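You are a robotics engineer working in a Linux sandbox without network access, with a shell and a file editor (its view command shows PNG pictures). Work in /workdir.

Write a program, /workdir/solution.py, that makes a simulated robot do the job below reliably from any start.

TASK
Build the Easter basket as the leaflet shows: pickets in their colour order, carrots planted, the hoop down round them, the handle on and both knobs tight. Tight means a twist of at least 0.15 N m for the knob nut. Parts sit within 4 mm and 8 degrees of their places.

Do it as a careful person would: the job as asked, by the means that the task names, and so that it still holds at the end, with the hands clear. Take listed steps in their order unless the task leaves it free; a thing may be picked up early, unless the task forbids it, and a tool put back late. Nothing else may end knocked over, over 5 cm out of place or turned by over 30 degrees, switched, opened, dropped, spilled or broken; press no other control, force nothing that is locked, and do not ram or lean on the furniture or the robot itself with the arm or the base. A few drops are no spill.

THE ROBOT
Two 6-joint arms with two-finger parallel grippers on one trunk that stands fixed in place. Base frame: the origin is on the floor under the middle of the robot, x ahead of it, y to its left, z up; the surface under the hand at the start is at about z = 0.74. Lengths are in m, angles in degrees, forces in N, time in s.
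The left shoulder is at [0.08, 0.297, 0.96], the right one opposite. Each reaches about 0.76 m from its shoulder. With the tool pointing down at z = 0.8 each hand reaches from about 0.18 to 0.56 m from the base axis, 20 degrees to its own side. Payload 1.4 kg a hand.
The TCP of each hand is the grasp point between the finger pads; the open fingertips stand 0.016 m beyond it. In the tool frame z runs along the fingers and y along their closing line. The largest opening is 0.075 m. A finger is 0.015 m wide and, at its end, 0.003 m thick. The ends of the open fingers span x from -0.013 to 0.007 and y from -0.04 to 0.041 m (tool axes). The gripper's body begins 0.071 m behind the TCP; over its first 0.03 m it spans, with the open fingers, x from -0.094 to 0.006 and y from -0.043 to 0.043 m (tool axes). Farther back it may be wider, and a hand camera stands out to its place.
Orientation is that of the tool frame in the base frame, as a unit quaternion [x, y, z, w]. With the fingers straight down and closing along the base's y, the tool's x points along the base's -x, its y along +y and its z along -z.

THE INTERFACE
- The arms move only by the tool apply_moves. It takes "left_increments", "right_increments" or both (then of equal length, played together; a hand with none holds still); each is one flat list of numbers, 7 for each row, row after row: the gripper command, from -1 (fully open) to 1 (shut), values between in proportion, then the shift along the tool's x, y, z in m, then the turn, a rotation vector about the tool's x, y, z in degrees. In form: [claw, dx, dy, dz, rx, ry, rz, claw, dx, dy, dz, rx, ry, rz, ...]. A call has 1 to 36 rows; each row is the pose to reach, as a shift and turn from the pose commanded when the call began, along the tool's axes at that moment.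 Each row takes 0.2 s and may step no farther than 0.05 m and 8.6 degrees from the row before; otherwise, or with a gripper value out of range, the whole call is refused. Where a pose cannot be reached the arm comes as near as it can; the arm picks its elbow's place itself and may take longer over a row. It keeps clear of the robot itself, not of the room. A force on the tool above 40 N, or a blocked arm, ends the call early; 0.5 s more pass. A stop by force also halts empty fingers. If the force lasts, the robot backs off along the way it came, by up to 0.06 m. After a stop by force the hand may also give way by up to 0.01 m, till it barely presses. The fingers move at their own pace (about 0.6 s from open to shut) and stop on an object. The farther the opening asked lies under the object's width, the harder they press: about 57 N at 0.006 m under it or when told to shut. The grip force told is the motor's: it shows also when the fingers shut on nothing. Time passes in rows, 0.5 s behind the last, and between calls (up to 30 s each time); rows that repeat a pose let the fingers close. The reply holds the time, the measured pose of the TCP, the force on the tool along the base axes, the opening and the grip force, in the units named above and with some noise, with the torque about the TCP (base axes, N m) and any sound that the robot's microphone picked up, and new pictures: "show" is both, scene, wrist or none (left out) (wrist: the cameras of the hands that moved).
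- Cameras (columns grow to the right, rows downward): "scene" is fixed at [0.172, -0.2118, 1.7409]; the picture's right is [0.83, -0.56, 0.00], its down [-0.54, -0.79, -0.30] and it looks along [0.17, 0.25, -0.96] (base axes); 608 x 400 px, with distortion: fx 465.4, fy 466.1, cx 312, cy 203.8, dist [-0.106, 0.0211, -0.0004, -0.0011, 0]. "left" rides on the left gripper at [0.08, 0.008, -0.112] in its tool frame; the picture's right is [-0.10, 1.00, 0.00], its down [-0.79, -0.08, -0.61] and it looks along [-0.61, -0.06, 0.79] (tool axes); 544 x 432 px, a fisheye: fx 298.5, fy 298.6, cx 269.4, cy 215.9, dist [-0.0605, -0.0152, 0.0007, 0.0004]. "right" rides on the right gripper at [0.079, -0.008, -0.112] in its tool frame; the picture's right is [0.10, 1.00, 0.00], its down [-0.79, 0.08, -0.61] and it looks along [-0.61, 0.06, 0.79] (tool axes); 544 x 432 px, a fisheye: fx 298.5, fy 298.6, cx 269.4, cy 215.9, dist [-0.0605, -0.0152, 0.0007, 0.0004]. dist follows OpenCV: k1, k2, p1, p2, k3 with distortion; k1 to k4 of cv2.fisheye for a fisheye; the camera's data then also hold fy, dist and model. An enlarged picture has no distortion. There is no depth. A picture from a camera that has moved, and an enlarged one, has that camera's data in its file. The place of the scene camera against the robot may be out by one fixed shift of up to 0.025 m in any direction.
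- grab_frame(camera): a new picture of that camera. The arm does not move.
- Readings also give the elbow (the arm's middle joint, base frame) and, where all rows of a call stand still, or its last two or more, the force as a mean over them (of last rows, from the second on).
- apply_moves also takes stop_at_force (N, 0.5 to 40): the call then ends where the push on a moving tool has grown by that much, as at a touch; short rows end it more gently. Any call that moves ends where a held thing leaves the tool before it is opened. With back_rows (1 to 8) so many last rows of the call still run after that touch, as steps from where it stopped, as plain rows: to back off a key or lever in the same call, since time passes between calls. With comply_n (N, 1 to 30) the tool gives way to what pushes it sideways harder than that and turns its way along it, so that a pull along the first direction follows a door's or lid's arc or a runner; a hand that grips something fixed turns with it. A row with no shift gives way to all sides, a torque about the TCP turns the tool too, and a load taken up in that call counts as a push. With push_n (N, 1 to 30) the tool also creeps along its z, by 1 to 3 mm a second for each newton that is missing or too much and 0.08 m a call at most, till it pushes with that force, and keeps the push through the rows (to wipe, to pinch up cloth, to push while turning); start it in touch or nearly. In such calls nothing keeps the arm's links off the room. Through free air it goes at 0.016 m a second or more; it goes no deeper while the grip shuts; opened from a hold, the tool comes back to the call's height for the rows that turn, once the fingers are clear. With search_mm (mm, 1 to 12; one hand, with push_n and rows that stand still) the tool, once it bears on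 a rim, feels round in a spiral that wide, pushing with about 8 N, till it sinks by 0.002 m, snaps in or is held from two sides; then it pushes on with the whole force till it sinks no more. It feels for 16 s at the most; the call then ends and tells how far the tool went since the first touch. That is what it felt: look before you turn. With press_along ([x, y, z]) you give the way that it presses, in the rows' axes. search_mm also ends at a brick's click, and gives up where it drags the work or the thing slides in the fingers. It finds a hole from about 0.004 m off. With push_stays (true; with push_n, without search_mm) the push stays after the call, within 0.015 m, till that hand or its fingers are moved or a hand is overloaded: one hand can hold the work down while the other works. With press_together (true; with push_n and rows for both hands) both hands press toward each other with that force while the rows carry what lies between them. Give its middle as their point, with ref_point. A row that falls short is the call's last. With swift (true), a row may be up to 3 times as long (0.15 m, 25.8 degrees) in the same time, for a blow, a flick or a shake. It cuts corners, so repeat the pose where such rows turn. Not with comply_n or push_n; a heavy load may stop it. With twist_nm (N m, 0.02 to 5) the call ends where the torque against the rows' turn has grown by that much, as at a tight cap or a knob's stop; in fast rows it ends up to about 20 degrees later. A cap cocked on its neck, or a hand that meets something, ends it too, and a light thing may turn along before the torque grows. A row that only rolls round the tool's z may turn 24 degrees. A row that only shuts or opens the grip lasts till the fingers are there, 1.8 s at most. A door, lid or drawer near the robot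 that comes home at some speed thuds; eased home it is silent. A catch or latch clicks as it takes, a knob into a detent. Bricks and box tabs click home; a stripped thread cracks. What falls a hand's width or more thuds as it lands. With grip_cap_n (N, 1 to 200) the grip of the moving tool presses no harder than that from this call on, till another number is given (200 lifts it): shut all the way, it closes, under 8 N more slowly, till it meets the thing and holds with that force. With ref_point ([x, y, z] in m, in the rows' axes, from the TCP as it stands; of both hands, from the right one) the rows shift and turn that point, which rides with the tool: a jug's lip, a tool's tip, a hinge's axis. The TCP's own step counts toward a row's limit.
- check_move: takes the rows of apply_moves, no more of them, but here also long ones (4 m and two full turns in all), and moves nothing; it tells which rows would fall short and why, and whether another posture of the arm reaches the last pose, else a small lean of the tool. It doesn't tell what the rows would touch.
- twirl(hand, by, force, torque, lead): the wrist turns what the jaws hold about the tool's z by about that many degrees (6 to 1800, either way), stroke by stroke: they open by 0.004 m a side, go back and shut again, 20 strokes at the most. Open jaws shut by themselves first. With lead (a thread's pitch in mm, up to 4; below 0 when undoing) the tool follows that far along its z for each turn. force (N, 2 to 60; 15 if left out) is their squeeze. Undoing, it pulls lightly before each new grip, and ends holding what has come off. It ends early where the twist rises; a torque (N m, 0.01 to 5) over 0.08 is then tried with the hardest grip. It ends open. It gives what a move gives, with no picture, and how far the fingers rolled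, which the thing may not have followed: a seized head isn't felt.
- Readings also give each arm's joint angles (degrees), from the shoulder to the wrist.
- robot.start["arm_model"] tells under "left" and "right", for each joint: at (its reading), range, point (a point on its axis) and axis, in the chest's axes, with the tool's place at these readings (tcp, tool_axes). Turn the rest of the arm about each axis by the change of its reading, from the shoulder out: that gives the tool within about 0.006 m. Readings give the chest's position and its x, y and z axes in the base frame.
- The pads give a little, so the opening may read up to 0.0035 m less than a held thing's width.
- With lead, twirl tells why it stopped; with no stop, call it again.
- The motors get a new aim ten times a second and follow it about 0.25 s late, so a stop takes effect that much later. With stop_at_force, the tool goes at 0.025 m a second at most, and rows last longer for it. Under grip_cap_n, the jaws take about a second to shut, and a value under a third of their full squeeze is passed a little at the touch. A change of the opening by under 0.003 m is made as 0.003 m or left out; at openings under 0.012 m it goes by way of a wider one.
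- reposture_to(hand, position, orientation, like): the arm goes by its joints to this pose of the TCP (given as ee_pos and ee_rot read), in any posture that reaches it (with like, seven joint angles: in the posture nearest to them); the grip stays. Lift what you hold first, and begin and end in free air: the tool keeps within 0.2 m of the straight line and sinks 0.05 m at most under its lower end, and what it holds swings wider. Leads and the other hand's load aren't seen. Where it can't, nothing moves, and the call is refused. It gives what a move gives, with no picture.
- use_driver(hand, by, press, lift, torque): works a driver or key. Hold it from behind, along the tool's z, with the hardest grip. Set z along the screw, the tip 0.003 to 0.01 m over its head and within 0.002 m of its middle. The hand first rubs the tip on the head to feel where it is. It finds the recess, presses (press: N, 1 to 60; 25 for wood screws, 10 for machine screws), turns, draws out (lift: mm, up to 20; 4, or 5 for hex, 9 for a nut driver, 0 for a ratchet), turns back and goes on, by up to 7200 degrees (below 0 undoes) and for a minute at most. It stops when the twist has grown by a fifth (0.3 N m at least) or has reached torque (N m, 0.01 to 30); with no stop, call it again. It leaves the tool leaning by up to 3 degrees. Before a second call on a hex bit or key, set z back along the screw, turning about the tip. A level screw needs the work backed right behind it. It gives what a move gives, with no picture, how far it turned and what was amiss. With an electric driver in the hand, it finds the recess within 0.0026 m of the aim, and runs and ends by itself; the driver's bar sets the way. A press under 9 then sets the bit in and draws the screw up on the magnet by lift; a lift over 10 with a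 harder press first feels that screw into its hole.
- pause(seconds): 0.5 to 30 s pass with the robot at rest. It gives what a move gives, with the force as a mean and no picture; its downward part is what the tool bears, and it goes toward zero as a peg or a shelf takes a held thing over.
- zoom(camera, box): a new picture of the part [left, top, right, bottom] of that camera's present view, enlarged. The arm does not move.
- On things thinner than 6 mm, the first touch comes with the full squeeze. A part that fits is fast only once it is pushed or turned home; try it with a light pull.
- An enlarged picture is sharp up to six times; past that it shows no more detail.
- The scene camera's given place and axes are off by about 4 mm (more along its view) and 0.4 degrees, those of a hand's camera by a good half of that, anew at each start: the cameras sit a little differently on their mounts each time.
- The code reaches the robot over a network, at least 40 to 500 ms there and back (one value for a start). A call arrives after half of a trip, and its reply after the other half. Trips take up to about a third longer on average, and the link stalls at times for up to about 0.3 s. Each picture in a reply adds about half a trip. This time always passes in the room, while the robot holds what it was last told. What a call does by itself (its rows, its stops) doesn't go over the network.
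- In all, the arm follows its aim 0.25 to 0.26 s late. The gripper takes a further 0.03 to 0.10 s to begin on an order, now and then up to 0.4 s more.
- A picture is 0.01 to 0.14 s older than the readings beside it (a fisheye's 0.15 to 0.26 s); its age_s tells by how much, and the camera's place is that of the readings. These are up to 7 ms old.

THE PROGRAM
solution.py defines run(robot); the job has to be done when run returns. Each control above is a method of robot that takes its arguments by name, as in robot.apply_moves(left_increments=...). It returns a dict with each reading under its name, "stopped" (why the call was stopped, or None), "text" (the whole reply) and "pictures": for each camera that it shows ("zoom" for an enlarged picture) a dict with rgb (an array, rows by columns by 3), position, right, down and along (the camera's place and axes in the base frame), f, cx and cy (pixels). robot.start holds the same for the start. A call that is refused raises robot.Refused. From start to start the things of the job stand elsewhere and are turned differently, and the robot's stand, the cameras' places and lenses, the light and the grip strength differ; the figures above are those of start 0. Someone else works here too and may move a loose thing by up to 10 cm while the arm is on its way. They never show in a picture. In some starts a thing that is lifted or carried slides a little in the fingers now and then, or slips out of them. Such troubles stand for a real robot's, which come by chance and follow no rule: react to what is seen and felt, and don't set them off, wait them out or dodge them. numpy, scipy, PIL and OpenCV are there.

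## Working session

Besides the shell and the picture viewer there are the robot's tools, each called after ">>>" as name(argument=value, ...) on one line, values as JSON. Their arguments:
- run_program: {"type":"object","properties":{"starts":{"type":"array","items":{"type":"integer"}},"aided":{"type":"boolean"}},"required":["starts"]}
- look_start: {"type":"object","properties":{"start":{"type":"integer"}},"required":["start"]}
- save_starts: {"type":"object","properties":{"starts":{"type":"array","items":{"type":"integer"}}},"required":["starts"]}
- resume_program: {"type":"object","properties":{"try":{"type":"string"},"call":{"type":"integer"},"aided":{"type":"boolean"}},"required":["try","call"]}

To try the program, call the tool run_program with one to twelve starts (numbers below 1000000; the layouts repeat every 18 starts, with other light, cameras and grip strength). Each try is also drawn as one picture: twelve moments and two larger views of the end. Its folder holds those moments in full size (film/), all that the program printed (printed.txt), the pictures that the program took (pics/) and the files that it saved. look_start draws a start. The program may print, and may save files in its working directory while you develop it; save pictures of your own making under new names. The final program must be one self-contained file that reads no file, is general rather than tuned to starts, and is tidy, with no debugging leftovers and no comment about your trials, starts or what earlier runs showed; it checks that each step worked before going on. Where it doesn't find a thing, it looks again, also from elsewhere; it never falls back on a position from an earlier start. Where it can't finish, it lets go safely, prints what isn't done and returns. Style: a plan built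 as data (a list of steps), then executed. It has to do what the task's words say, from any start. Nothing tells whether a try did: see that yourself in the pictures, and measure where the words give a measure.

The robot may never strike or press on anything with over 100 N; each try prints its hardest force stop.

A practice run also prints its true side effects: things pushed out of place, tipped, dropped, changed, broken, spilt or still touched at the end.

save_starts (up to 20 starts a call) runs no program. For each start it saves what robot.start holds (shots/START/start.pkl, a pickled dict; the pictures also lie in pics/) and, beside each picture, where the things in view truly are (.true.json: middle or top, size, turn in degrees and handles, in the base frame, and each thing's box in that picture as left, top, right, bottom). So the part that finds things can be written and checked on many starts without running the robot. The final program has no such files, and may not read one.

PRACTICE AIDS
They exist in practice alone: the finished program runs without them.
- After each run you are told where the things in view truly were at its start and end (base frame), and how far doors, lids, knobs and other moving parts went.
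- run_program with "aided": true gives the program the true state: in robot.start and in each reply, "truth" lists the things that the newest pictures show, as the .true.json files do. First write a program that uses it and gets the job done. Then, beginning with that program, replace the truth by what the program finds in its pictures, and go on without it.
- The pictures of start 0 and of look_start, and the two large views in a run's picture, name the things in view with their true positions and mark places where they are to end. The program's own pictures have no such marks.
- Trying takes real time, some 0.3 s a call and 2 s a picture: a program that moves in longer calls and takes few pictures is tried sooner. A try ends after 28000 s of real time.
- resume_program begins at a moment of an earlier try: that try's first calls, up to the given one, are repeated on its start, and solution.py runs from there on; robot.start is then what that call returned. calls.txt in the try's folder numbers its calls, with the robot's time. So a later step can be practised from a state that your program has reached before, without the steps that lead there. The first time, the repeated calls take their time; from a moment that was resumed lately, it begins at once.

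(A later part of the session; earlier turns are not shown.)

```bash
cd /workdir && cat src/c_sight.py src/d_arm.py
```

```text
# ---------------------------------------------------------------- pictures

# A paint is a stretch in (log red/green, log blue/green) against the table's, its spread, and a range of log brightness.
PAINTS = {
    "wood": ((0.21, -0.28), (0.30, -0.42), 0.04, (-0.6, 1.1)),
    "brass": ((0.16, -0.35), (0.28, -0.80), 0.07, (-0.9, 1.2)),
    "rack": ((0.22, -0.06), (0.40, -0.30), 0.04, (-1.4, 0.2)),
    "carrot": ((0.44, -0.16), (0.72, -0.70), 0.06, (-1.2, 0.9)),
    "green": ((-0.35, -0.40), (-0.62, -0.55), 0.13, (-1.4, 0.8)),
    "blue": ((-0.32, 0.26), (-0.48, 0.42), 0.09, (-0.9, 1.0)),
    "yellow": ((0.14, -0.75), (0.26, -1.35), 0.08, (-0.9, 1.0)),
    "pink": ((0.40, 0.22), (0.53, 0.12), 0.065, (-0.9, 1.0)),
    "lilac": ((0.20, 0.42), (0.29, 0.31), 0.06, (-0.9, 1.0)),
    "white": ((0.01, 0.01), (0.09, -0.08), 0.035, (-0.2, 2.0)),
    "finger": ((0.0, 0.06), (0.12, -0.08), 0.07, (-2.5, -0.3)),
}
DIRECTIONS = 12


def tones(rgb):
    light = np.log(rgb + 6.0)
    return np.stack([light[..., 0] - light[..., 1], light[..., 2] - light[..., 1], light.mean(-1)], -1)


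def misfit(tone, paint, shade=0.0):
    """How many spreads a tone lies from a paint; shade admits faces that are that much darker."""
    (u, v), (u1, v1), spread, (dark, bright) = PAINTS[paint]
    x, y, light = tone[..., 0] - u, tone[..., 1] - v, tone[..., 2]
    part = np.clip((x * (u1 - u) + y * (v1 - v)) / ((u1 - u) ** 2 + (v1 - v) ** 2), 0, 1)
    light = np.maximum(dark - shade - light, 0) + np.maximum(light - bright, 0)
    return np.sqrt(((x - part * (u1 - u)) ** 2 + (y - part * (v1 - v)) ** 2) / spread ** 2 + (light / 0.1) ** 2)


def sampled(image, pixels):
    flat = pixels.astype(np.float32).reshape(-1, pixels.shape[-2], 2)
    out = cv2.remap(image, flat, None, cv2.INTER_LINEAR, borderMode=cv2.BORDER_REPLICATE)
    return out.reshape(pixels.shape[:-1] + image.shape[2:])


class Lens:
    def __init__(self, picture):
        self.focal = np.array([picture["f"], picture.get("fy", picture["f"])], float)
        self.centre = np.array([picture["cx"], picture["cy"]], float)
        self.model, self.dist = picture.get("model"), picture.get("dist")
        self.size = np.array(picture["rgb"].shape[1::-1])
        u, _, v = np.linalg.svd(np.array([picture["right"], picture["down"], picture["along"]]).T)
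        self.told = pose(u @ v, picture["position"])

    def project(self, points):
        x, y, z, k = points[..., 0], points[..., 1], points[..., 2], self.dist
        if self.model == "fisheye":
            r = np.hypot(x, y) + 1e-12
            angle = np.minimum(np.arctan2(r, z), 1.3)
            a2 = angle * angle
            scale = angle * (1 + a2 * (k[0] + a2 * (k[1] + a2 * (k[2] + a2 * k[3])))) / r
            u, v = x * scale, y * scale
        else:
            u, v = x / np.maximum(z, 1e-3), y / np.maximum(z, 1e-3)
            if self.model:
                r2 = np.minimum(u * u + v * v, 2.0)
                scale = 1 + r2 * (k[0] + r2 * (k[1] + r2 * k[4]))
                u, v = (u * scale + 2 * k[2] * u * v + k[3] * (r2 + 2 * u * u),
                        v * scale + k[2] * (r2 + 2 * v * v) + 2 * k[3] * u * v)
        return np.stack([u, v], -1) * self.focal + self.centre

    def shows(self, points, border=3):
        pixels = self.project(points)
        inside = ((pixels > border) & (pixels < self.size - 1 - border)).all(-1)
        return inside & (points[..., 2] > 0.53 * np.linalg.norm(points, axis=-1))


class View(Lens):
    def __init__(self, camera, picture, balance):
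        super().__init__(picture)
        self.camera, self.balance = camera, balance
        self.rgb = cv2.GaussianBlur(picture["rgb"].astype(np.float32), (0, 0), 0.7)
        self.tone = (tones(self.rgb) - balance).astype(np.float32)
        self._painted, self._borders = {}, {}

    def painted(self, paint):
        if paint not in self._painted:
            mask = 1 / (1 + (misfit(self.tone, paint) / 2.2) ** 6)
            if paint == "white":
                light = cv2.GaussianBlur(self.tone[..., 2], (0, 0), 1.0)
                size = int(self.focal[0] * (0.06 if self.camera == "scene" else 0.3))
                around = cv2.morphologyEx(light, cv2.MORPH_OPEN, np.ones((size, size), np.uint8))
                mask = mask * np.clip((light - np.maximum(around, -0.15) - 0.14) / 0.16, 0, 1)
            self._painted[paint] = mask.astype(np.float32)
        return self._painted[paint]

    def borders(self, paint, reach):
        """For each direction, how near a pixel is to a border of that paint facing that way (half size)."""
        if (paint, reach) not in self._borders:
            smooth = cv2.GaussianBlur(self.painted(paint), (0, 0), 1.0)
            dx, dy = (cv2.Sobel(smooth, cv2.CV_32F, *d, scale=-1 / 8) for d in ((1, 0), (0, 1)))
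            strength = np.hypot(dx, dy) + 1e-6
            disc = cv2.getStructuringElement(cv2.MORPH_ELLIPSE, (reach // 2 * 2 + 1,) * 2)
            maps = []
            for a in np.arange(DIRECTIONS) * 2 * np.pi / DIRECTIONS:
                facing = np.clip(((dx * float(np.cos(a)) + dy * float(np.sin(a))) / strength - 0.75) * 6, 0, 1)
                edge = cv2.dilate(np.minimum(strength * 7, 1) * facing, np.ones((2, 2), np.uint8))[::2, ::2]
                edge = cv2.GaussianBlur(cv2.dilate(edge, disc), (0, 0), 0.3 + reach / 4)
                maps.append(np.pad(edge, 1))
            self._borders[paint, reach] = np.array(maps)
        return self._borders[paint, reach]


def table_tone(picture):
    """The commonest greyish tone on the work area."""
    lens = Lens(picture)
    grid = np.stack(np.meshgrid(np.arange(0.25, 0.6, 0.012), np.arange(-0.3, 0.25, 0.012), [TABLE]), -1)
    points = carry(inverse(lens.told), grid.reshape(-1, 3))
    image = cv2.GaussianBlur(picture["rgb"].astype(np.float32), (0, 0), 1.0)
    found = tones(sampled(image, lens.project(points[lens.shows(points)])))
    found = found[(found[:, 2] > np.log(62)) & (abs(found[:, :2] - (0, -0.04)) < 0.17).all(1)]
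    if len(found) < 30:
        return np.array([0.0, -0.04, 4.65])
    near = np.linalg.norm((found[:, None] - found) / (0.03, 0.03, 0.15), axis=-1) < 1
    return found[near[near.sum(1).argmax()]].mean(0)


# ---------------------------------------------------------------- fitting shapes to pictures

class Outline:
    """The samples of a shape's outline that a view should show, with the shape at `place` in its axes.

    `others` may hide it: each is a shape, its pose, and whether that is given in the first shape's axes.
    """

    def __init__(self, view, shape, place, others, limit, margin=1.5 * MM):
        index, outward = shape.outline(inverse(place)[:3, 3])
        points = carry(place, shape.point[index])
        keep = view.shows(points)
        self.whole = len(index)
        for k, (other, at, rides) in enumerate([(shape, place, False), *others]):
            at = place @ at if rides else at
            keep[keep] = self._free(shape, index[keep], points[keep], other, at, margin if k else None)
        self.count = int(keep.sum())
        chosen = np.flatnonzero(keep)
        if self.count > limit:
            chosen = chosen[np.sort(np.random.default_rng(0).permutation(self.count)[:limit])]
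        index, outward = index[chosen], outward[chosen]
        self.point, self.paint, self.rim = shape.point[index], shape.paint[index], shape.rim[index]
        self.owner, self.face = shape.owner[index], shape.face[index]
        self.pixel = view.project(carry(place, self.point))
        along = unit(view.project(carry(place, self.point + 0.1 * MM * shape.tangent[index])) - self.pixel)
        normal = along[:, ::-1] * (1, -1)
        out = view.project(carry(place, self.point + 0.1 * MM * outward)) - self.pixel
        self.normal = normal * np.sign((normal * out).sum(1))[:, None]
        self.scale = np.linalg.norm(out, axis=1) / (0.1 * MM)
        moved = [view.project(carry(nudged(place, step), self.point)) - self.pixel for step in np.eye(6) * 1e-5]
        self.slope = (np.stack(moved, -1) * self.normal[..., None]).sum(1) / 1e-5
        self.swell = ((view.project(carry(place, self.point * shape.swelling)) - self.pixel) * self.normal).sum(1)

    @staticmethod
    def _free(shape, index, points, other, at, margin):
        """Not behind the other shape, nor in front of the same paint."""
        back = inverse(at)
        eye, rays = back[:3, 3], points @ back[:3, :3].T
        length = np.linalg.norm(rays, axis=1)
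        free = np.ones(len(index), bool)
        for k, solid in enumerate(other.solids):
            to = solid.middle - eye
            near = np.flatnonzero(to @ to - (rays @ to / length) ** 2 < (solid.radius + 6 * MM) ** 2)
            if margin is None:
                near = near[shape.owner[index[near]] != k]
            if len(near):
                enter, leave = solid.crossing(eye, rays[near], 0.3 * MM if margin is None else margin)
                hides = (enter < 1 - (1 * MM + 2 * (margin or 0)) / length[near]) & (enter > 0)
                blends = (shape.paint[index[near]] == solid.paint) & ~shape.rim[index[near]] & (leave > 1)
                free[near[(enter < leave) & (hides | blends)]] = False
        return free

    def doubt(self, spread):
        return np.sqrt(np.maximum((self.slope @ spread * self.slope).sum(1), 1e-9))

    def candidates(self, view, reach):
        """Along each sample's normal: where colour steps lie (pixels), and how well each suits its paint."""
        steps = np.arange(-reach - 3, reach + 4)
        lines = self.pixel[:, None] + self.normal[:, None] * steps[:, None]
        side = (self.normal[:, ::-1] * (1, -1))[:, None]
        colour = np.mean([sampled(view.rgb, lines + k * side) for k in (-1.5, 0, 1.5)], axis=0)
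        change = colour[:, 2:] - colour[:, :-2]
        change = np.sqrt(((change - 0.5 * change.mean(-1, keepdims=True)) ** 2).sum(-1))
        before, here, after = change[:, 1:-3], change[:, 2:-2], change[:, 3:-1]
        offset = steps[3:-3] + 0.5 * (before - after) / np.minimum(before - 2 * here + after, -1e-6)
        tone = tones(colour) - view.balance
        inner, outer = tone[:, :-6], tone[:, 6:]
        contrast = np.linalg.norm((inner - outer) * (1.5, 1.5, 1), axis=-1)
        score = ((here >= before) & (here > after)) * np.clip((contrast - 0.05) / 0.15, 0, 1)
        score = score * np.clip(here / (change.max(1, keepdims=True) * 0.25 + 2.5), 0, 1)
        for paint in set(self.paint):
            rows = self.paint == paint
            better = misfit(outer[rows], paint) - misfit(inner[rows], paint)
            brighter = (inner[rows, :, 2] - outer[rows, :, 2]) * (5 * self.rim[rows, None] - 2 * (paint == "finger"))
            suits = np.clip(0.5 + np.clip(better / 2, -1, 1.5) + np.clip(brighter, -0.5, 0.7), 0.03, 1)
            score[rows] *= suits / (1 + (misfit(inner[rows], paint, 0.6) / 3.5) ** 4)
        return np.where(score > 0, offset, 0), score


class Fit:
    """A shape's pose in a camera's axes, and what the picture alone tells of a further nudge."""

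    def __init__(self, place, information=None, pull=None, share=0.0, count=0, seen=0.0):
        self.place, self.information, self.pull = place, information, pull
        self.share, self.count, self.seen = share, count, seen

    def surprise(self, expected, spread, looser):
        """How much less the picture disagrees with the expected pose once that is doubted more (chi squared)."""
        pull = self.pull - self.information @ gap(self.place, expected)
        tight, loose = (pull @ c @ np.linalg.solve(self.information @ c + np.eye(6), pull) for c in (spread, spread + looser))
        return loose - tight


def search(view, shape, guess, spread, others, rng):
    """Coarse poses of a shape whose place is too unsure for its edges to be followed."""
    outline = Outline(view, shape, guess, others, 120)
    if outline.count < 8:
        return [guess]
    doubt = np.percentile(outline.doubt(spread), 75)
    if doubt < 3:
        return [guess]
    values, axes = np.linalg.eigh(spread)
    root = axes * np.sqrt(np.maximum(values, 0))
    bins = np.round(np.arctan2(outline.normal[:, 1], outline.normal[:, 0]) / (2 * np.pi) * DIRECTIONS)
    bins = bins.astype(int) % DIRECTIONS
    draws, width = rng.normal(size=(1500, 6)) * 1.2, 0.35
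    for reach in [r for r in (16, 8, 4) if r < doubt * 0.7] + [2, 2]:
        steps = draws @ root.T
        points = Rotation.from_rotvec(steps[:, 3:]).as_matrix() @ outline.point.T + steps[:, :3, None]
        cell = np.rint(view.project(carry(guess, points.transpose(0, 2, 1))) / 2).astype(int) + 1
        score = -0.004 * (draws ** 2).sum(1)
        for paint in set(outline.paint):
            maps, rows = view.borders(paint, reach), outline.paint == paint
            u, v = (np.clip(cell[:, rows, k], 0, maps.shape[2 - k] - 1) for k in (0, 1))
            score += maps[bins[rows], v, u].sum(1) / len(bins)
        best = draws[np.argsort(-score)[:25]]
        width = min(width, 0.7 * reach / doubt)
        noise = rng.normal(size=(700, 6)) * width * rng.choice((0.5, 1, 2.5), (700, 1))
        draws = np.vstack([best, best[rng.integers(0, 25, 700)] + noise])
    starts = [best[0]]
    for draw in best[1:]:
        if len(starts) < 2 and np.abs(outline.slope @ root @ (draw - starts[0])).mean() > 4:
            starts.append(draw)
    return [nudged(guess, root @ draw) for draw in starts]


def follow(view, shape, start, guess, spread, others):
    """Pull the shape's outline onto the picture's edges; the seventh unknown is its girth."""
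    place, prior, girth = start, block_diag(np.linalg.inv(spread + np.eye(6) * 1e-12), 1), 0.0
    for reach, widths in ((12, (5, 4, 3, 2.5)), (7, (2.5, 2, 1.5)), (4, (1.5, 1.2, 1, 1))):
        outline = Outline(view, shape, place, others, 450)
        if outline.count < 8:
            return Fit(place, count=outline.count)
        offset, score = outline.candidates(view, reach)
        variance = (0.5 ** 2 + (0.12 * MM * outline.scale) ** 2) * max(1, len(score) / 60)
        home, step, slope = np.r_[gap(place, guess), 0], np.r_[np.zeros(6), girth], np.c_[outline.slope, outline.swell]
        for width in widths:
            width = np.hypot(width, 0.12 * MM * outline.scale)[:, None]
            like = score * np.exp(-0.5 * ((offset - (slope @ step)[:, None]) / width) ** 2)
            weight = like / (like.sum(1, keepdims=True) + 0.15) / variance[:, None]
            information = slope.T * weight.sum(1) @ slope
            pull = slope.T @ (weight * offset).sum(1)
            step = np.linalg.solve(information + prior, pull + prior @ home)
        place, girth = nudged(place, step[:6]), step[6]
    shared = information[:6, 6] / (information[6, 6] + 1)
    pull, information = pull[:6] - shared * pull[6], information[:6, :6] - np.outer(shared, information[6, :6])
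    plain = np.where((outline.paint == "white") & ~outline.rim, 0.3, 1)
    fit = Fit(place, information, pull - information @ step[:6], np.minimum(like.max(1) * 1.5, 1) @ plain / plain.sum(),
              outline.count, outline.count / outline.whole)
    fit.outline, fit.like = outline, like
    return fit


def track(view, shape, guess, spread, others=()):
    starts = search(view, shape, guess, spread, others, np.random.default_rng(1))
    return max((follow(view, shape, s, guess, spread, others) for s in starts), key=lambda fit: fit.share)


# ---------------------------------------------------------------- searching the table

GRID = 4 * MM
AREA = np.stack(np.meshgrid(np.arange(0.12, 0.78, GRID), np.arange(-0.52, 0.46, GRID), indexing="ij"), -1)


def cell_of(points):
    """The indices into AREA of these points."""
    index = np.rint((points[..., :2] - AREA[0, 0]) / GRID).astype(int)
    return tuple(np.clip(index[..., k], 0, AREA.shape[k] - 1) for k in (0, 1))


def stencil(kind, rest):
    """Points on a resting thing's paint and points just round it, with the weight of each."""
    rng, skin = np.random.default_rng(0), kind.shape.skin
    on = carry(rest, skin[np.min([s.distance(skin) for s in kind.shape.solids if s.paint == kind.paint], 0) < 0.1 * MM])
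    round_it = rng.uniform(on.min(0) - 12 * MM, on.max(0) + 12 * MM, (1500, 3))
    round_it[:, 2] = np.median(on[:, 2])
    apart = cKDTree(on[:, :2]).query(round_it[:, :2])[0]
    on, round_it = rng.permutation(on)[:70], round_it[(apart > 7 * MM) & (apart < 12 * MM)][:50]
    return np.vstack([on, round_it]), np.r_[np.full(len(on), 1 / len(on)), np.full(len(round_it), -1 / len(round_it))]


def likely_poses(view, camera, kind, rests, allowed, count=4):
    """Where in the allowed part of AREA the paint in a view best suits a thing that lies in one of these ways."""
    mask, back, margin = cv2.GaussianBlur(view.painted(kind.paint), (0, 0), 1.2), inverse(camera), 32

    @functools.lru_cache(maxsize=None)
    def layer(level):
        points = carry(back, np.dstack([AREA, np.full(allowed.shape, TABLE + level * GRID)]))
        return np.pad(sampled(mask, view.project(points)) * view.shows(points), margin)

    best, poses, which = np.zeros(allowed.shape, np.float32), [], np.zeros(allowed.shape, int)
    for rest in rests:
        points, weights = stencil(kind, rest)
        period = 360 / len(kind.variants) if abs(rest[2, 2]) > 0.999 else 360
        for yaw in np.arange(0, period, 6 * MM / np.linalg.norm(points[:, :2], axis=1).max() / DEG):
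            score = np.zeros_like(best)
            for (i, j, level), weight in zip(np.rint(carry(about("z", yaw), points) / GRID).astype(int), weights):
                score += float(weight) * layer(level)[margin + i:, margin + j:][:best.shape[0], :best.shape[1]]
            which[score > best], best = len(poses), np.maximum(best, score)
            poses.append(about("z", yaw) @ rest)
    best, found = best * allowed, []
    while len(found) < count and best.max() > 0.3:
        peak = np.unravel_index(best.argmax(), best.shape)
        found.append(shift(*AREA[peak], TABLE) @ poses[which[peak]])
        best[np.linalg.norm(AREA - AREA[peak], axis=-1) < 20 * MM] = 0
    return found


# ---------------------------------------------------------------- the arms' geometry

SHOULDER_AT = {"left": np.array([0.06, 0.3, 0.96]), "right": np.array([0.06, -0.3, 0.96])}
UPPER_ARM, FOREARM, FOREARM_BEND = 0.264, np.hypot(0.245, 0.06), np.arctan2(0.245, 0.06) / DEG
WRIST_LINK, HAND_LENGTH, CRANK = 0.074, 0.1663, 0.044
JOINT_LOW = np.array([-140, -88, -180, -88, -88, -118])
JOINT_HIGH = np.array([140, 118, 175, 88, 88, 118])


def links(hand, q):
    """The frames of the six joints and of the tool, at joint angles q (degrees)."""
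    steps = (pose(None, SHOULDER_AT[hand]) @ about("z", q[0]), shift(0.02) @ about("y", q[1]),
             shift(z=UPPER_ARM) @ about("y", q[2] - 90), shift(0.245, 0, 0.06) @ about("y", q[3] - 90),
             shift(z=-WRIST_LINK) @ about("x", q[4]), about("z", q[5]), shift(-CRANK, 0, -HAND_LENGTH) @ DOWN)
    return list(itertools.accumulate(steps, np.matmul))


def tool_at(hand, q):
    return links(hand, q)[-1]


def joints_for(hand, tools):
    """Joint angles for one tool pose or a stack of them; too far a pose gives an overstretched elbow."""
    x, y, z, p = (tools[..., :3, k] for k in range(4))
    wrist = p - HAND_LENGTH * z - CRANK * x - SHOULDER_AT[hand]
    swing = np.arctan2(wrist[..., 1], wrist[..., 0])
    out = np.stack([np.cos(swing), np.sin(swing), 0 * swing], -1)
    side = np.stack([-np.sin(swing), np.cos(swing), 0 * swing], -1)
    pitch = np.arctan2(-(z * out).sum(-1), -z[..., 2])
    r = np.hypot(wrist[..., 0], wrist[..., 1]) - 0.02 + WRIST_LINK * np.sin(pitch)
    h = wrist[..., 2] + WRIST_LINK * np.cos(pitch)
    cosine = (r * r + h * h - UPPER_ARM ** 2 - FOREARM ** 2) / (2 * UPPER_ARM * FOREARM)
    bend = np.arccos(np.clip(cosine, -1, 1))
    shoulder = np.arctan2(r, h) - np.arctan2(FOREARM * np.sin(bend), UPPER_ARM + FOREARM * np.cos(bend))
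    elbow = bend + (90 - FOREARM_BEND) * DEG
    q = [swing, shoulder, elbow - np.maximum(cosine - 1, 0), pitch + np.pi - shoulder - elbow,
         np.arcsin(np.clip((z * side).sum(-1), -1, 1)), np.arctan2(-(x * side).sum(-1), (y * side).sum(-1))]
    return np.stack(q, -1) / DEG


def slack_of(q):
    """Degrees left to the nearest joint limit; toward the stretched elbow, 2 mm of reach count as a degree."""
    bend = (q[..., 2] - 90 + FOREARM_BEND) * DEG
    stretch = np.where(bend > 0, 1 - np.cos(bend), bend) * UPPER_ARM * FOREARM / (UPPER_ARM + FOREARM)
    return np.minimum(np.minimum(q - JOINT_LOW, JOINT_HIGH - q).min(-1), stretch / (2 * MM) - 0.6)
```

```bash
cd /workdir && cat src/e_belief.py src/f_hand.py
```

```text
# ---------------------------------------------------------------- what is believed

def doubt(millimetres, degrees):
    """The covariance of a nudge, from its spreads along and about the three axes."""
    return np.diag(np.r_[np.broadcast_to(millimetres, 3) * MM, np.broadcast_to(degrees, 3) * DEG] ** 2)


def seen_from(a):
    """Turns a nudge of a frame into the nudge of the frame that rides on it at a."""
    back, (x, y, z) = a[:3, :3].T, a[:3, 3]
    return np.block([[back, back @ np.array([[0, z, -y], [-z, 0, x], [y, -x, 0]])], [np.zeros((3, 3)), back]])


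def doubt_at(a, millimetres, degrees):
    """The same doubt of a frame, for the frame that rides on it at a."""
    return seen_from(a) @ doubt(millimetres, degrees) @ seen_from(a).T


class Belief:
    """One Kalman filter over the errors of the arms, the cameras and all things."""

    def __init__(self):
        self.cover, self.members = np.zeros((0, 0)), []

    def enrol(self, member, cover):
        start = len(self.cover)
        self.cover = block_diag(self.cover, cover)
        self.members.append(member)
        return slice(start, len(self.cover))

    def relation(self, a, b):
        """The pose of b in a (None: the room), and how it hangs on the errors."""
        if a is None:
            return b.pose(), b.slope()
        place = inverse(a.pose()) @ b.pose()
        return place, b.slope() - seen_from(place) @ a.slope()

    def expect(self, a, b):
        place, slope = self.relation(a, b)
        return place, slope @ self.cover @ slope.T

    def learn(self, a, b, place, information, pull=np.zeros(6)):
        """Take in that b is at `place` in a."""
        total = np.zeros(len(self.cover))
        for _ in range(3):
            now, slope = self.relation(a, b)
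            shared = self.cover @ slope.T
            gain = shared @ np.linalg.inv(information @ slope @ shared + np.eye(6))
            step = gain @ (information @ (gap(now, place) + slope @ total) + pull) - total
            total += step
            for member in self.members:
                member.correct(step[member.block])
        self.cover = self.cover - gain @ information @ shared.T
        self.cover = (self.cover + self.cover.T) / 2


class Node:
    """A frame that is believed to be at `at` in its parent."""

    def __init__(self, belief, at, cover, parent=None):
        self.belief, self.at, self.parent = belief, at, parent
        self.block = belief.enrol(self, cover)

    def pose(self):
        return self.parent.pose() @ self.at if self.parent else self.at

    def slope(self):
        slope = seen_from(self.at) @ self.parent.slope() if self.parent else np.zeros((6, len(self.belief.cover)))
        slope[:, self.block] += np.eye(6)
        return slope

    def correct(self, step):
        self.at = nudged(self.at, step)

    def loosen(self, cover):
        self.belief.cover[self.block, self.block] += cover

    def put(self, parent, at, cover):
        self.parent, self.at = parent, at
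        self.belief.cover[self.block] = self.belief.cover[:, self.block] = 0
        self.loosen(cover)

    def pass_to(self, parent):
        """Ride on another parent from now on, without moving."""
        at, slope = self.belief.relation(parent, self)
        change = np.eye(len(self.belief.cover))
        change[self.block] = slope
        self.belief.cover = change @ self.belief.cover @ change.T
        self.parent, self.at = parent, at

    def rides_on(self, other):
        return self.parent is not None and (self.parent is other or self.parent.rides_on(other))


class Thing(Node):
    def __init__(self, belief, kind):
        super().__init__(belief, np.eye(4), np.zeros((6, 6)))
        self.kind, self.name = kind, kind.name
        self.found, self.seat = False, None

    @property
    def shape(self):
        pinched = self.name == "carrot" and isinstance(self.parent, Arm)
        return carrot_shape(round(self.parent.width * 2) / 2) if pinched else self.kind.shape

    def put(self, parent, at, cover):
        super().put(parent, at, cover)
        self.seat = None

    def loosen(self, cover):
        free = np.r_[np.ones(5), not self.kind.round]
        super().loosen(cover * free * free[:, None])

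    def middle(self):
        return carry(self.pose(), self.shape.middle)

    def corners(self):
        return carry(self.pose(), self.shape.corners)

    def depth(self):
        """How far (mm) it must be lifted to be out of its seat."""
        return max(self.seat.levels, default=0) - self.seat.miss(self)[1] if self.seat else 0.0

    def unrest(self):
        """How it may have moved unnoticed: in the fingers, in its seat, or on the table."""
        if isinstance(self.parent, Arm):
            return doubt_at(self.at, (4, 0.5, 4), (1.5, 7, 1.5))
        if self.parent:
            return doubt((0.6, 0.6, 3), 3)
        return doubt_at(pose(self.at[:3, :3]), (6, 6, 0), (0, 0, 5))


class Arm:
    """Where the tool truly is, given the motors' readings: a model whose errors the pictures teach."""

    SPREADS = {"offset": np.array([1.5, 1.2, 1.5, 2.5, 2.5, 1.5]), "scale": np.full(6, 0.012),
               "sag": np.array([0, 0.1, 0.3, 0.5, 0.2, 0]), "backlash": np.full(6, 0.04),
               "footing": np.r_[np.array([6, 4, 3]) * MM, np.array([0.35, 0.35, 0]) * DEG],
               "lean": np.array([0.5, 1.2, 0.3, 0.4, 1.0, 0.2]) * DEG,
               "hand": np.r_[np.full(3, 0.5 * MM), np.array([0.2, 0.2, 0.8]) * DEG],
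               "slack": np.r_[np.full(3, 0.45 * MM), np.full(3, 0.13 * DEG)]}
    BACKLASH = np.array([0.16, 0.08, 0.04, 0.03, 0.07, 0.04])
    MIDDLE = np.array([0, 30, 75, 60, 0, 0])
    WEIGHTS = ((1, (0, 0, 0.13), 14), (2, (0.12, 0, 0.05), 10), (3, (0, 0, -0.05), 4.5), (4, (0, 0, 0), 4), (5, (0, 0, -0.07), 7))

    def __init__(self, belief, name, q):
        self.belief, self.name, self.parent = belief, name, None
        self.q, self.play = q, np.zeros(6)
        self.spread = np.array(list(self.SPREADS.values()))
        self.error = np.zeros(self.spread.size)
        self.block = belief.enrol(self, np.eye(self.spread.size))
        self._pose = self._slope = None

    def weight_on_joints(self, q):
        frames, torque = links(self.name, q), np.zeros(6)
        for link, point, weight in self.WEIGHTS:
            place = carry(frames[link], point)
            for j in range(1, min(link, 4) + 1):
                lever, axis = place - frames[j][:3, 3], frames[j][:3, 0 if j == 4 else 1]
                torque[j] += weight * (lever[0] * axis[1] - lever[1] * axis[0])
        return torque

    def truly(self, q, play, error=None, load=None):
        error = self.error if error is None else error
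        load = self.weight_on_joints(q) if load is None else load
        offset, scale, sag, backlash, footing, lean, hand, slack = error.reshape(-1, 6) * self.spread
        frames = links(self.name, q + offset + scale * (q - self.MIDDLE) + sag * load - (self.BACKLASH + backlash) * play)
        tool = frames[-1]
        tool[:3, :3] = turn(frames[0][:3, :3] @ lean[:3] + lean[3:]) @ tool[:3, :3]
        foot = shift(*SHOULDER_AT[self.name])
        return nudged(nudged(foot, footing) @ inverse(foot) @ tool, hand + slack)

    def reading_for(self, target, play=np.zeros(6)):
        """The joint readings at which the tool is truly at the target."""
        told = target
        for _ in range(4):
            q = joints_for(self.name, told)
            told = tool_at(self.name, q) @ inverse(self.truly(q, play)) @ target
        return joints_for(self.name, told)

    def pose(self):
        if self._pose is None:
            self._pose = self.truly(self.q, self.play)
        return self._pose

    def slope(self):
        if self._slope is None:
            load = self.weight_on_joints(self.q)
            self._slope = np.array([gap(self.pose(), self.truly(self.q, self.play, self.error + step, load)) / 1e-3
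                                    for step in np.eye(len(self.error)) * 1e-3]).T
        slope = np.zeros((6, len(self.belief.cover)))
        slope[:, self.block] = self._slope
        return slope

    def correct(self, step):
        self.error, self._pose = self.error + step, None

    def rides_on(self, other):
        return False

    def moved_to(self, q):
        change = q - self.q
        kept = np.exp(-np.linalg.norm(change) / 12 - min(np.linalg.norm(change), 0.5) / 10)
        slack = slice(self.block.stop - 6, self.block.stop)
        self.belief.cover[slack] *= kept
        self.belief.cover[:, slack] *= kept
        self.belief.cover[slack, slack] += np.eye(6) * (1 - kept ** 2)
        self.error[-6:] *= kept
        self.q, self.play = q, np.clip(self.play + change / 0.15, -1, 1)
        self._pose = self._slope = None


# ---------------------------------------------------------------- moving

class Trouble(Exception):
    """A step did not go as meant; it may be tried again."""


def told_pose(reply, hand):
    return pose(Rotation.from_quat(reply[hand + "_ee_rot"]).as_matrix(), reply[hand + "_ee_pos"])


class Hand(Arm):
    """An arm with its gripper, led so that the friction of its joints is made up for."""

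    FRICTION = np.array([0.27, 0.75, 0.45, 0.55, 0.48, 0.4])

    def __init__(self, cell, name, reply):
        super().__init__(cell.belief, name, joints_for(name, told_pose(reply, name)))
        self.cell, self.aim, self.opening = cell, told_pose(reply, name), 75.0
        self.lead = np.array([-self.FRICTION, self.FRICTION]) + (0, -0.05, -0.15, 0, 0, 0)
        self.side = 1 if name == "left" else -1
        self.grasp = None
        self.read(reply)

    def read(self, reply):
        self.moved_to(joints_for(self.name, told_pose(reply, self.name)))
        self.width, self.squeeze = reply[self.name + "_width"] / MM, reply[self.name + "_grip_force"]
        self.force, self.moment = np.array(reply[self.name + "_force"]), np.array(reply[self.name + "_moment"])

    def held(self):
        return next((t for t in self.cell.things if t.parent is self), None)

    def holds(self, grasp):
        return grasp.holding[0] < self.width < grasp.holding[1] and self.squeeze > 4

    def body(self, opening=None):
        parts = [(hand_shape(round(self.width if opening is None else opening)), np.eye(4))]
        return Body(parts + [(t.shape, inverse(self.pose()) @ t.pose()) for t in self.cell.things if t.rides_on(self)])

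    def slack(self, tools):
        """Degrees left to the nearest joint limit at these true poses."""
        offset, footing = self.error.reshape(-1, 6)[[0, 4]] * self.spread[[0, 4]]
        return slack_of(joints_for(self.name, shift(*-footing[:3]) @ tools) - offset)

    def room(self, body, tool, cloud, enough=30 * MM, floor=TABLE):
        """How far the hand at that pose, and the end of its forearm, stay from the cloud and the table."""
        frames = links(self.name, joints_for(self.name, tool))
        forearm = np.linspace(frames[3][:3, 3], frames[2][:3, 3], 6)[:3]
        near = cloud[cloud[:, 2] > forearm[:, 2].min() - 40 * MM - enough]
        apart = np.linalg.norm(near[:, None] - forearm, axis=-1).min(initial=1.0)
        return min(body.clearance(tool, cloud, enough, floor), apart - 40 * MM)

    def aims(self, path):
        """The commands that bring the joints through these readings, and the way each joint goes last."""
        rest, way, aims = self.q.copy(), np.zeros(6), []
        for q in path:
            moves = abs(q - rest) > 0.025
            way, rest = np.where(moves, np.sign(q - rest), way), np.where(moves, q, rest)
            aims.append(tool_at(self.name, rest + self.lead.mean(0) + way * (self.lead[1] - self.lead[0]) / 2))
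        return aims, way

    def send(self, aims, opening=None, **options):
        """Command these poses, one row each."""
        todo, self.opening = list(aims), self.opening if opening is None else opening
        while todo:
            rows, last = [], np.zeros(6)
            while todo and len(rows) < 36 * 7 and np.linalg.norm(last[3:]) < 130 * DEG:
                step = gap(self.aim, todo[0])
                size = max(np.linalg.norm((step - last)[:3]) / 0.048, np.linalg.norm((step - last)[3:]) / (8.3 * DEG), 1)
                last = last + (step - last) / size
                todo = todo if size > 1 else todo[1:]
                rows += [1 - self.opening / 37.5, *last[:3], *last[3:] / DEG]
            reply = self.cell.call("apply_moves", **{self.name + "_increments": [float(v) for v in rows]}, **options)
            self.aim = nudged(self.aim, last)
            behind = np.linalg.norm(gap(self.aim, tool_at(self.name, self.q)).reshape(2, 3), axis=1)
            if reply["stopped"] or "short" in reply["text"] or (behind > (30 * MM, 8 * DEG)).any():
                self.aim = tool_at(self.name, self.q)
                if "commanded pose is now" not in reply["text"]:
                    self.begin_anew()
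                raise Trouble(f"the {self.name} arm stopped: {reply['stopped'] or 'it fell short'}")

    def begin_anew(self):
        """Make the present pose the commanded one."""
        turned = Rotation.from_matrix(self.aim[:3, :3]).as_quat()
        self.cell.call("reposture_to", hand=self.name, position=self.aim[:3, 3].tolist(), orientation=turned.tolist())

    def follow(self, path, opening=None, free=False, **options):
        """Go through these joint readings; in free air, learn from what is missing at the end."""
        if slack_of(np.array(path)).min() < min(-2, slack_of(self.q) - 0.5):
            raise Trouble("out of reach")
        (aims, way), moved = self.aims(path), abs(path[-1] - self.q) > 0.5
        self.send(aims, opening, **options)
        if free:
            self.lead += np.clip(path[-1] - self.q, -0.4, 0.4) * moved * np.where([way < 0, way > 0], 0.3, 0.1)

    def line(self, target, stride):
        """Joint readings along a straight line to a true pose, that far apart."""
        start = self.pose()
        step = gap(start, target)
        n = int(max(np.linalg.norm(step[:3]), np.linalg.norm(step[3:]) * 0.15) / stride) + 1
        play = np.clip(self.play + (self.reading_for(target, self.play) - self.q) / 0.15, -1, 1)
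        return [self.reading_for(blend(start, target, k / n), play) for k in range(1, n + 1)]

    def glide(self, target, stride=6 * MM, free=False, **options):
        self.follow(self.line(target, stride), free=free, **options)

    def grip(self, opening, **options):
        self.send([self.aim], opening, **options)

    def ease(self):
        """Stop pressing on whatever is touched."""
        self.follow([self.q])

    def raised(self, tool, height):
        """That much higher, with the fingers swung outward or inward as far as the reach asks."""
        out = unit((tool[:3, 3] - SHOULDER_AT[self.name]) * (1, 1, 0))
        tools = np.array([pose(turn(np.cross(out, (0, 0, a * DEG))) @ tool[:3, :3], tool[:3, 3] + (0, 0, height))
                          for a in sorted(range(-30, 70, 2), key=abs)])
        slack = self.slack(tools)
        return tools[np.argmax(slack >= min(3, slack.max()))]

    def detours(self, target):
        """Lists of poses by which the hand might get to the target, the plainest first."""
        start, rng = self.pose(), np.random.default_rng(0)
        ends = sorted((start[2, 3], target[2, 3]))
        yield [target]
        for top in (ends[0] + 0.03, ends[0] + 0.06, *(ends[1] + np.array([0.02, 0.04, 0.07, 0.1, 0.13, 0.16, 0.2]))):
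            up, down = ([self.raised(end, h) for h in np.linspace(0, top - end[2, 3], int((top - end[2, 3]) / 0.03) + 2)[1:]]
                        if top > end[2, 3] else [] for end in (start, target))
            yield up + down[::-1] + [target]
        for _ in range(150):
            up, down = ([self.raised(shift(*aside * part) @ end, rise * part) for part in (0.3, 1)]
                        for end, aside, rise in zip((start, target), rng.normal(size=(2, 2)) * 0.04, rng.uniform(0.03, 0.2, 2)))
            yield up + down[::-1] + [target]

    def route(self, target, opening=None):
        """Joint readings, one to a row, of a way to the target that keeps clear of everything."""
        body, cloud = self.body(max(self.width, opening or 0)), self.cell.cloud(self)
        ends = [(end[:3, 3], self.room(body, end, cloud)) for end in (self.pose(), target)]
        swing = max(0.12, np.linalg.norm(body.corners[body.corners[:, 2] > -0.05], axis=1).max())

        def rows(vias):
            path, here = [], self.q
            for via in vias:
                there, part = self.reading_for(via), 0.0
                if slack_of(there) < -1.5:
                    return None
                sweep = np.linalg.norm(gap(tool_at(self.name, here), tool_at(self.name, there)).reshape(2, 3), axis=1) @ (1, swing)
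                while part < 1:
                    tool = self.truly(here + (there - here) * part, self.play)
                    room = self.room(body, tool, cloud, 50 * MM)
                    if room < min(14 * MM, *(min(0.7 * c, c) - MM + 0.15 * np.linalg.norm(tool[:3, 3] - p) for p, c in ends)):
                        return None
                    part = min(1, part + min(max(0.8 * room, 6 * MM) / (sweep + 1e-6), 7 / (abs(there - here).max() + 1e-6)))
                    path.append(here + (there - here) * part)
                here = there
            return path

        path = next(filter(None, map(rows, self.detours(target))), None)
        if path is None:
            raise Trouble("no free way")
        return path

    def travel(self, target, opening=None):
        path = self.route(target, opening)
        self.follow(path + path[-1:], opening, free=True)

    def park(self):
        rest = shift(0.25, 0.45 * self.side, 1.0) @ grasp_frame(30 * self.side)
        if np.linalg.norm(gap(self.pose(), rest)[:3]) > 0.05:
            self.travel(rest)
```

```bash
cd /workdir && cat src/g_cell.py src/h_plan.py
```

```text
# ---------------------------------------------------------------- looking

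class Cell:
    """The robot, its cameras and the things before it."""

    def __init__(self, robot):
        self.robot, self.belief, self.things, self.kinds = robot, Belief(), [], kinds()
        self.hands = {name: Hand(self, name, robot.start) for name in HANDS}
        self.lenses = {name: Lens(picture) for name, picture in robot.start["pictures"].items()}
        self.balance = {name: table_tone(picture) for name, picture in robot.start["pictures"].items()}
        self.mounts = {name: inverse(told_pose(robot.start, name)) @ self.lenses[name].told for name in HANDS}
        self.cameras = {name: Node(self.belief, self.mounts[name], doubt(2.2, 0.25), self.hands[name]) for name in HANDS}
        self.cameras["scene"] = Node(self.belief, self.lenses["scene"].told, doubt(15, 0.5))
        self.trunk, self.backdrop = self.add("trunk"), self.add("backdrop")
        self.trunk.found, self.ground = True, np.zeros((0, 2))

    def add(self, kind):
        self.things.append(Thing(self.belief, self.kinds[kind]))
        return self.things[-1]

    def call(self, method, **arguments):
        try:
            reply = getattr(self.robot, method)(**arguments)
        except self.robot.Refused as refusal:
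            raise Trouble(f"{method} was refused: {refusal}") from None
        for name, hand in self.hands.items():
            if name + "_force" in reply:
                hand.read(reply)
        return reply

    def cloud(self, hand, without=None):
        """Surface points of all that stands in this hand's way, less a thing and what rides on it."""
        parts = [carry(t.pose(), t.shape.skin) for t in self.things
                 if t.found and not t.rides_on(hand) and t is not without and not t.rides_on(without)]
        parts += [carry(other.pose(), hand_shape(round(other.width)).skin) for other in self.hands.values() if other is not hand]
        return np.vstack(parts)

    def note_ground(self, *things):
        """Where a part of the kit has stood is free table; the leaflet stands behind all of that."""
        self.ground = np.vstack([self.ground] + [t.corners()[:, :2] for t in things])
        self.backdrop.at, self.backdrop.found = shift(self.ground[:, 0].max() + 18 * MM, 0, TABLE), True

    def view(self, camera, points=None):
        """A new picture, enlarged on these points of the room if any are given."""
        if points is None:
            picture = self.call("grab_frame", camera=camera)["pictures"][camera]
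        else:
            lens = self.lenses[camera]
            pixels = lens.project(carry(inverse(self.cameras[camera].pose()), points))
            half = np.clip(np.ptp(pixels, axis=0).max() / 2 + 10, 46, 150)
            middle = np.clip((pixels.min(0) + pixels.max(0)) / 2, half, lens.size - half)
            picture = self.call("zoom", camera=camera, box=[int(v) for v in (*middle - half, *middle + half)])["pictures"]["zoom"]
        view = View(camera, picture, self.balance[camera])
        if camera in self.hands:
            self.hands[camera].moved_to(joints_for(camera, view.told @ inverse(self.mounts[camera])))
        return view

    def screens(self, camera, node):
        """The things that may hide a node from a camera at that pose."""
        return [(t.shape, inverse(node.pose() if t.rides_on(node) else camera) @ t.pose(), t.rides_on(node))
                for t in self.things if (t.found or t.rides_on(node)) and t not in (node, self.backdrop)]

    def fit(self, view, node, shape, spread):
        camera = self.cameras[view.camera].pose()
        hands = [(hand_shape(round(h.width)), inverse(camera) @ h.pose(), False) for h in self.hands.values() if h is not node]
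        return track(view, shape, inverse(camera) @ node.pose(), spread + doubt(0.15, 0.1), self.screens(camera, node) + hands)

    def accept(self, view, node, fit):
        soften = np.linalg.inv(np.eye(6) + fit.information @ doubt(0.08, 0.06))
        self.belief.learn(self.cameras[view.camera], node, fit.place, soften @ fit.information, soften @ fit.pull)

    def measure(self, view, thing):
        """Learn a thing's pose from a view. False if it is not about where it is believed, None if it is out of sight."""
        expected, spread = self.belief.expect(self.cameras[view.camera], thing)
        fit = self.fit(view, thing, thing.shape, spread)
        if fit.count < (15 if fit.seen > 0.1 else 40) or np.trace(spread[:3, :3]) > (thing.shape.size / 2) ** 2:
            return None
        if fit.share < 0.85:
            wider = self.fit(view, thing, thing.shape, spread + thing.unrest())
            fit = wider if wider.share > fit.share + 0.06 and wider.count > 0.6 * fit.count else fit
        if fit.share < 0.68:
            return False
        if fit.surprise(expected, spread + doubt(0.15, 0.1), thing.unrest()) > 14:
            thing.loosen(thing.unrest())
        self.accept(view, thing, fit)
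        return True

    def measure_fingers(self, view):
        hand = self.hands[view.camera]
        fit = self.fit(view, hand, hand_shape(round(hand.width)), self.belief.expect(self.cameras[view.camera], hand)[1])
        if fit.share > 0.7:
            self.accept(view, hand, fit)

    def overlaps(self, thing):
        """Whether the thing is believed to be where another one is."""
        body = Body([(thing.shape, np.eye(4))])
        others = [carry(t.pose(), t.shape.skin) for t in self.things
                  if t.found and t not in (thing, self.backdrop, self.trunk, thing.parent) and not t.rides_on(thing)]
        twins = [t for t in self.things if t.found and t is not thing and t.kind is thing.kind]
        return (any(np.linalg.norm(t.middle() - thing.middle()) < 12 * MM for t in twins)
                or bool(others) and body.clearance(thing.pose(), np.vstack(others), floor=0) < -6 * MM)

    def spot(self, view, thing, allowed, rests):
        """Look for a thing all over a view."""
        camera, best, before = self.cameras[view.camera], (0.74, None, None), thing.pose()
        for guess in likely_poses(view, camera.pose(), thing.kind, rests, allowed):
            guess = max(guess @ thing.kind.variants, key=lambda turned: (turned * before)[:3, :3].sum())
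            thing.put(None, guess, np.zeros((6, 6)))
            fit = self.fit(view, thing, thing.shape, doubt_at(pose(guess[:3, :3]), (4, 4, 6), (1.5, 1.5, 4)))
            merit = fit.share * min(1, 0.5 + fit.seen)
            if fit.count >= 25 and merit > best[0] and not self.overlaps(thing):
                best = merit, guess, fit
        _, guess, fit = best
        if fit is not None:
            thing.put(None, guess, doubt_at(pose(guess[:3, :3]), (60, 60, 0.2), (0.05, 0.05, 30)))
            thing.found = fit.surprise(*self.belief.expect(camera, thing), doubt(100, 30)) < 30
        if thing.found:
            self.accept(view, thing, fit)
        else:
            thing.put(None, before, np.zeros((6, 6)))
        return thing.found


# ---------------------------------------------------------------- choosing hands, grasps and stops on the way

class Seat:
    """A pose in a host (None: the room) to which a thing is lowered.

    `levels` are the heights above it (mm) at which the thing passes an edge, `release` the one at which it is let go,
    `marks` the points of the thing to watch meanwhile.
    """

    def __init__(self, host, at, levels=(), release=0.0, marks=((0, 0, 10),), kind=None):
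        self.host, self.at, self.levels, self.release, self.marks, self.kind = host, at, levels, release, marks, kind
        self.hover = max(levels, default=0) + 16

    def pose(self):
        return self.host.pose() @ self.at if self.host else self.at

    def miss(self, thing):
        """How far the thing is off: sideways and upward in mm, and its lean and turn in degrees."""
        off = inverse(self.pose()) @ thing.pose()
        turned = wrapped(yaw_of(off), 360 / len(thing.kind.variants)) * (not thing.kind.round)
        return np.array([np.linalg.norm(off[:2, 3]) / MM, off[2, 3] / MM, lean_of(off), turned])


HAND_CORNERS = np.array([(x, y * s, z, 1000) for s in (-1, 1) for x, y, z in (
    (6, 16, 16), (-3, 16, 16), (-21, 18, -4), (-96, 43, -47), (6, 43, -60), (104, 24, -114), (-82, 27, -205))]).T * MM


def reach_costs(hand, seats, grasps, variants, margin=2.5):
    """How ill each grasp suits the arm at each seat, in each of the thing's equal turns; infinite if not at all."""
    poses = np.array([at_mm(z=seat.release) @ seat.pose() for seat in seats])
    tools = poses[:, None, None] @ (variants @ np.array([g.at for g in grasps])[:, None])
    above = np.array([at_mm(z=seat.hover - seat.release) for seat in seats])[:, None, None] @ tools
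    behind = tools @ np.array([at_mm(z=-g.approach) for g in grasps])[:, None]
    slack = np.min([hand.slack(t) for t in (tools, above, behind)], 0)
    cost = np.array([g.cost for g in grasps])[:, None] + 2.5 * np.exp(-np.maximum(slack, 0) / 6)
    return np.where((slack > margin) & ((tools[..., 2, :] @ HAND_CORNERS).min(-1) > TABLE - 0.5 * MM), cost, np.inf)


def crowding(cell, hand, thing, seat, grasp, variant, cloud):
    """How ill a grasp suits the surroundings of a seat: how near it comes to them, and how much they hide."""
    place = at_mm(z=seat.release) @ seat.pose()
    riders = [carry(place @ inverse(thing.pose()) @ t.pose(), t.shape.skin) for t in cell.things if t.rides_on(thing)]
    cloud, body, tool = np.vstack([cloud, *riders]), open_hand(round(grasp.open)), place @ variant @ grasp.at
    room = hand.room(open_hand(round(grasp.width)), tool, cloud, 10 * MM, floor=0)
    for near in (tool, tool @ at_mm(z=-grasp.approach / 2), tool @ at_mm(z=-grasp.approach),
                 *(at_mm(z=h) @ tool for h in np.arange(seat.hover - seat.release, 0, -20))):
        room = min(room, hand.room(body, near, cloud, 10 * MM, floor=0))
        if room < 1.5 * MM:
            return np.inf
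    camera = at_mm(z=8) @ tool @ cell.mounts[hand.name]
    screens = [screen for screen in cell.screens(camera, thing) if not screen[2]]
    outline = Outline(cell.lenses[hand.name], thing.shape, inverse(camera) @ at_mm(z=8) @ place, screens, 1)
    return 4 * (1 - room / (10 * MM)) ** 2 + 6 * max(0.85 - outline.count / max(outline.whole, 1), 0)


@functools.lru_cache(maxsize=None)
def open_hand(opening):
    return Body([(hand_shape(opening), np.eye(4))])


def plan_moves(cell, thing, goal, stops):
    """The cheapest way to get a thing to its goal: its cost, and (seat, hand, grasp, variant) for each take and put."""
    hands, grasps, variants = list(cell.hands.values()), list(thing.kind.grasps), thing.kind.variants
    seats = [Seat(None, thing.pose(), [thing.depth()]), goal, *stops]
    costs = np.stack([reach_costs(hand, seats, grasps, variants) for hand in hands], 1)
    if thing.parent in hands:
        grasps.append(copy.copy(thing.parent.grasp))
        grasps[-1].at, grasps[-1].cost = inverse(thing.at), 0.0
        held = [reach_costs(hand, seats, grasps[-1:], variants, 0 if hand is thing.parent else np.inf) for hand in hands]
        costs = np.concatenate([costs, np.stack(held, 1)], 2)
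        costs[0] = np.inf
        costs[0, hands.index(thing.parent), -1, 0] = 0
    costs[1] += np.array([3.0 * g.rough for g in grasps])[:, None]
    checked, clouds = costs == 0, [cell.cloud(hand, thing) for hand in hands]
    for _ in range(600):
        best = costs.min(-1).reshape(len(seats), -1)
        to_go = np.where(np.arange(len(seats)) == 1, 0, np.inf)
        for _ in range(4):
            holding = (best + to_go[:, None]).min(0)
            to_go[2:] = (best[2:] + holding).min(1) + 7
        total, here, moves = (best[0] + holding).min(), 0, []
        if not np.isfinite(total):
            break
        while here != 1 and len(moves) < 10:
            way = (best[here] + holding).argmin()
            there = (best[:, way] + to_go).argmin()
            moves += [(s, *divmod(way, len(grasps))) for s in (here, there)]
            here = there
        moves = [(*move, costs[move].argmin()) for move in moves]
        if all(checked[move] for move in moves):
            return total, [(seats[s], hands[h], grasps[g], variants[v]) for s, h, g, v in moves]
        for s, h, g, v in {move for move in moves if not checked[move]}:
            costs[s, h, g, v] += crowding(cell, hands[h], thing, seats[s], grasps[g], variants[v], clouds[h]) - 0.2
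            checked[s, h, g, v] = True
    return np.inf, []


def table_room(cell, without=(), taken=()):
    """For each cell of AREA, how far it is from the things, from outlines that are taken, and from unknown table."""
    def filled(points):
        image = np.zeros(AREA.shape[:2], np.uint8)
        return cv2.fillConvexPoly(image, cv2.convexHull(np.stack(cell_of(points)[::-1], -1).astype(np.int32)), 1)

    free = cv2.dilate(filled(cell.ground), np.ones((9, 9), np.uint8))
    standing = [t for t in cell.things if t.found and t.kind.paint not in ("trunk", "leaflet") and t.parent is None]
    for points in [t.corners() for t in standing if t not in without] + list(taken):
        free[filled(points) > 0] = 0
    return cv2.distanceTransform(free, cv2.DIST_L2, 5) * GRID


def resting_places(room, kind, rest, stride, turns):
    """Poses all over the table in which a thing could rest, and the room that each leaves round it."""
    footprint = np.unique(np.rint(carry(rest, kind.shape.skin)[:, :2] / (2 * GRID)), axis=0) * 2 * GRID
    spots = AREA[::stride, ::stride][room[::stride, ::stride] > 0]
    poses = [lying(x, y, yaw) @ rest for yaw in turns for x, y in spots]
    left = [room[cell_of(spots[:, None] + footprint @ about("z", yaw)[:2, :2].T)].min(1) for yaw in turns]
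    return np.array(poses), np.concatenate(left)
```

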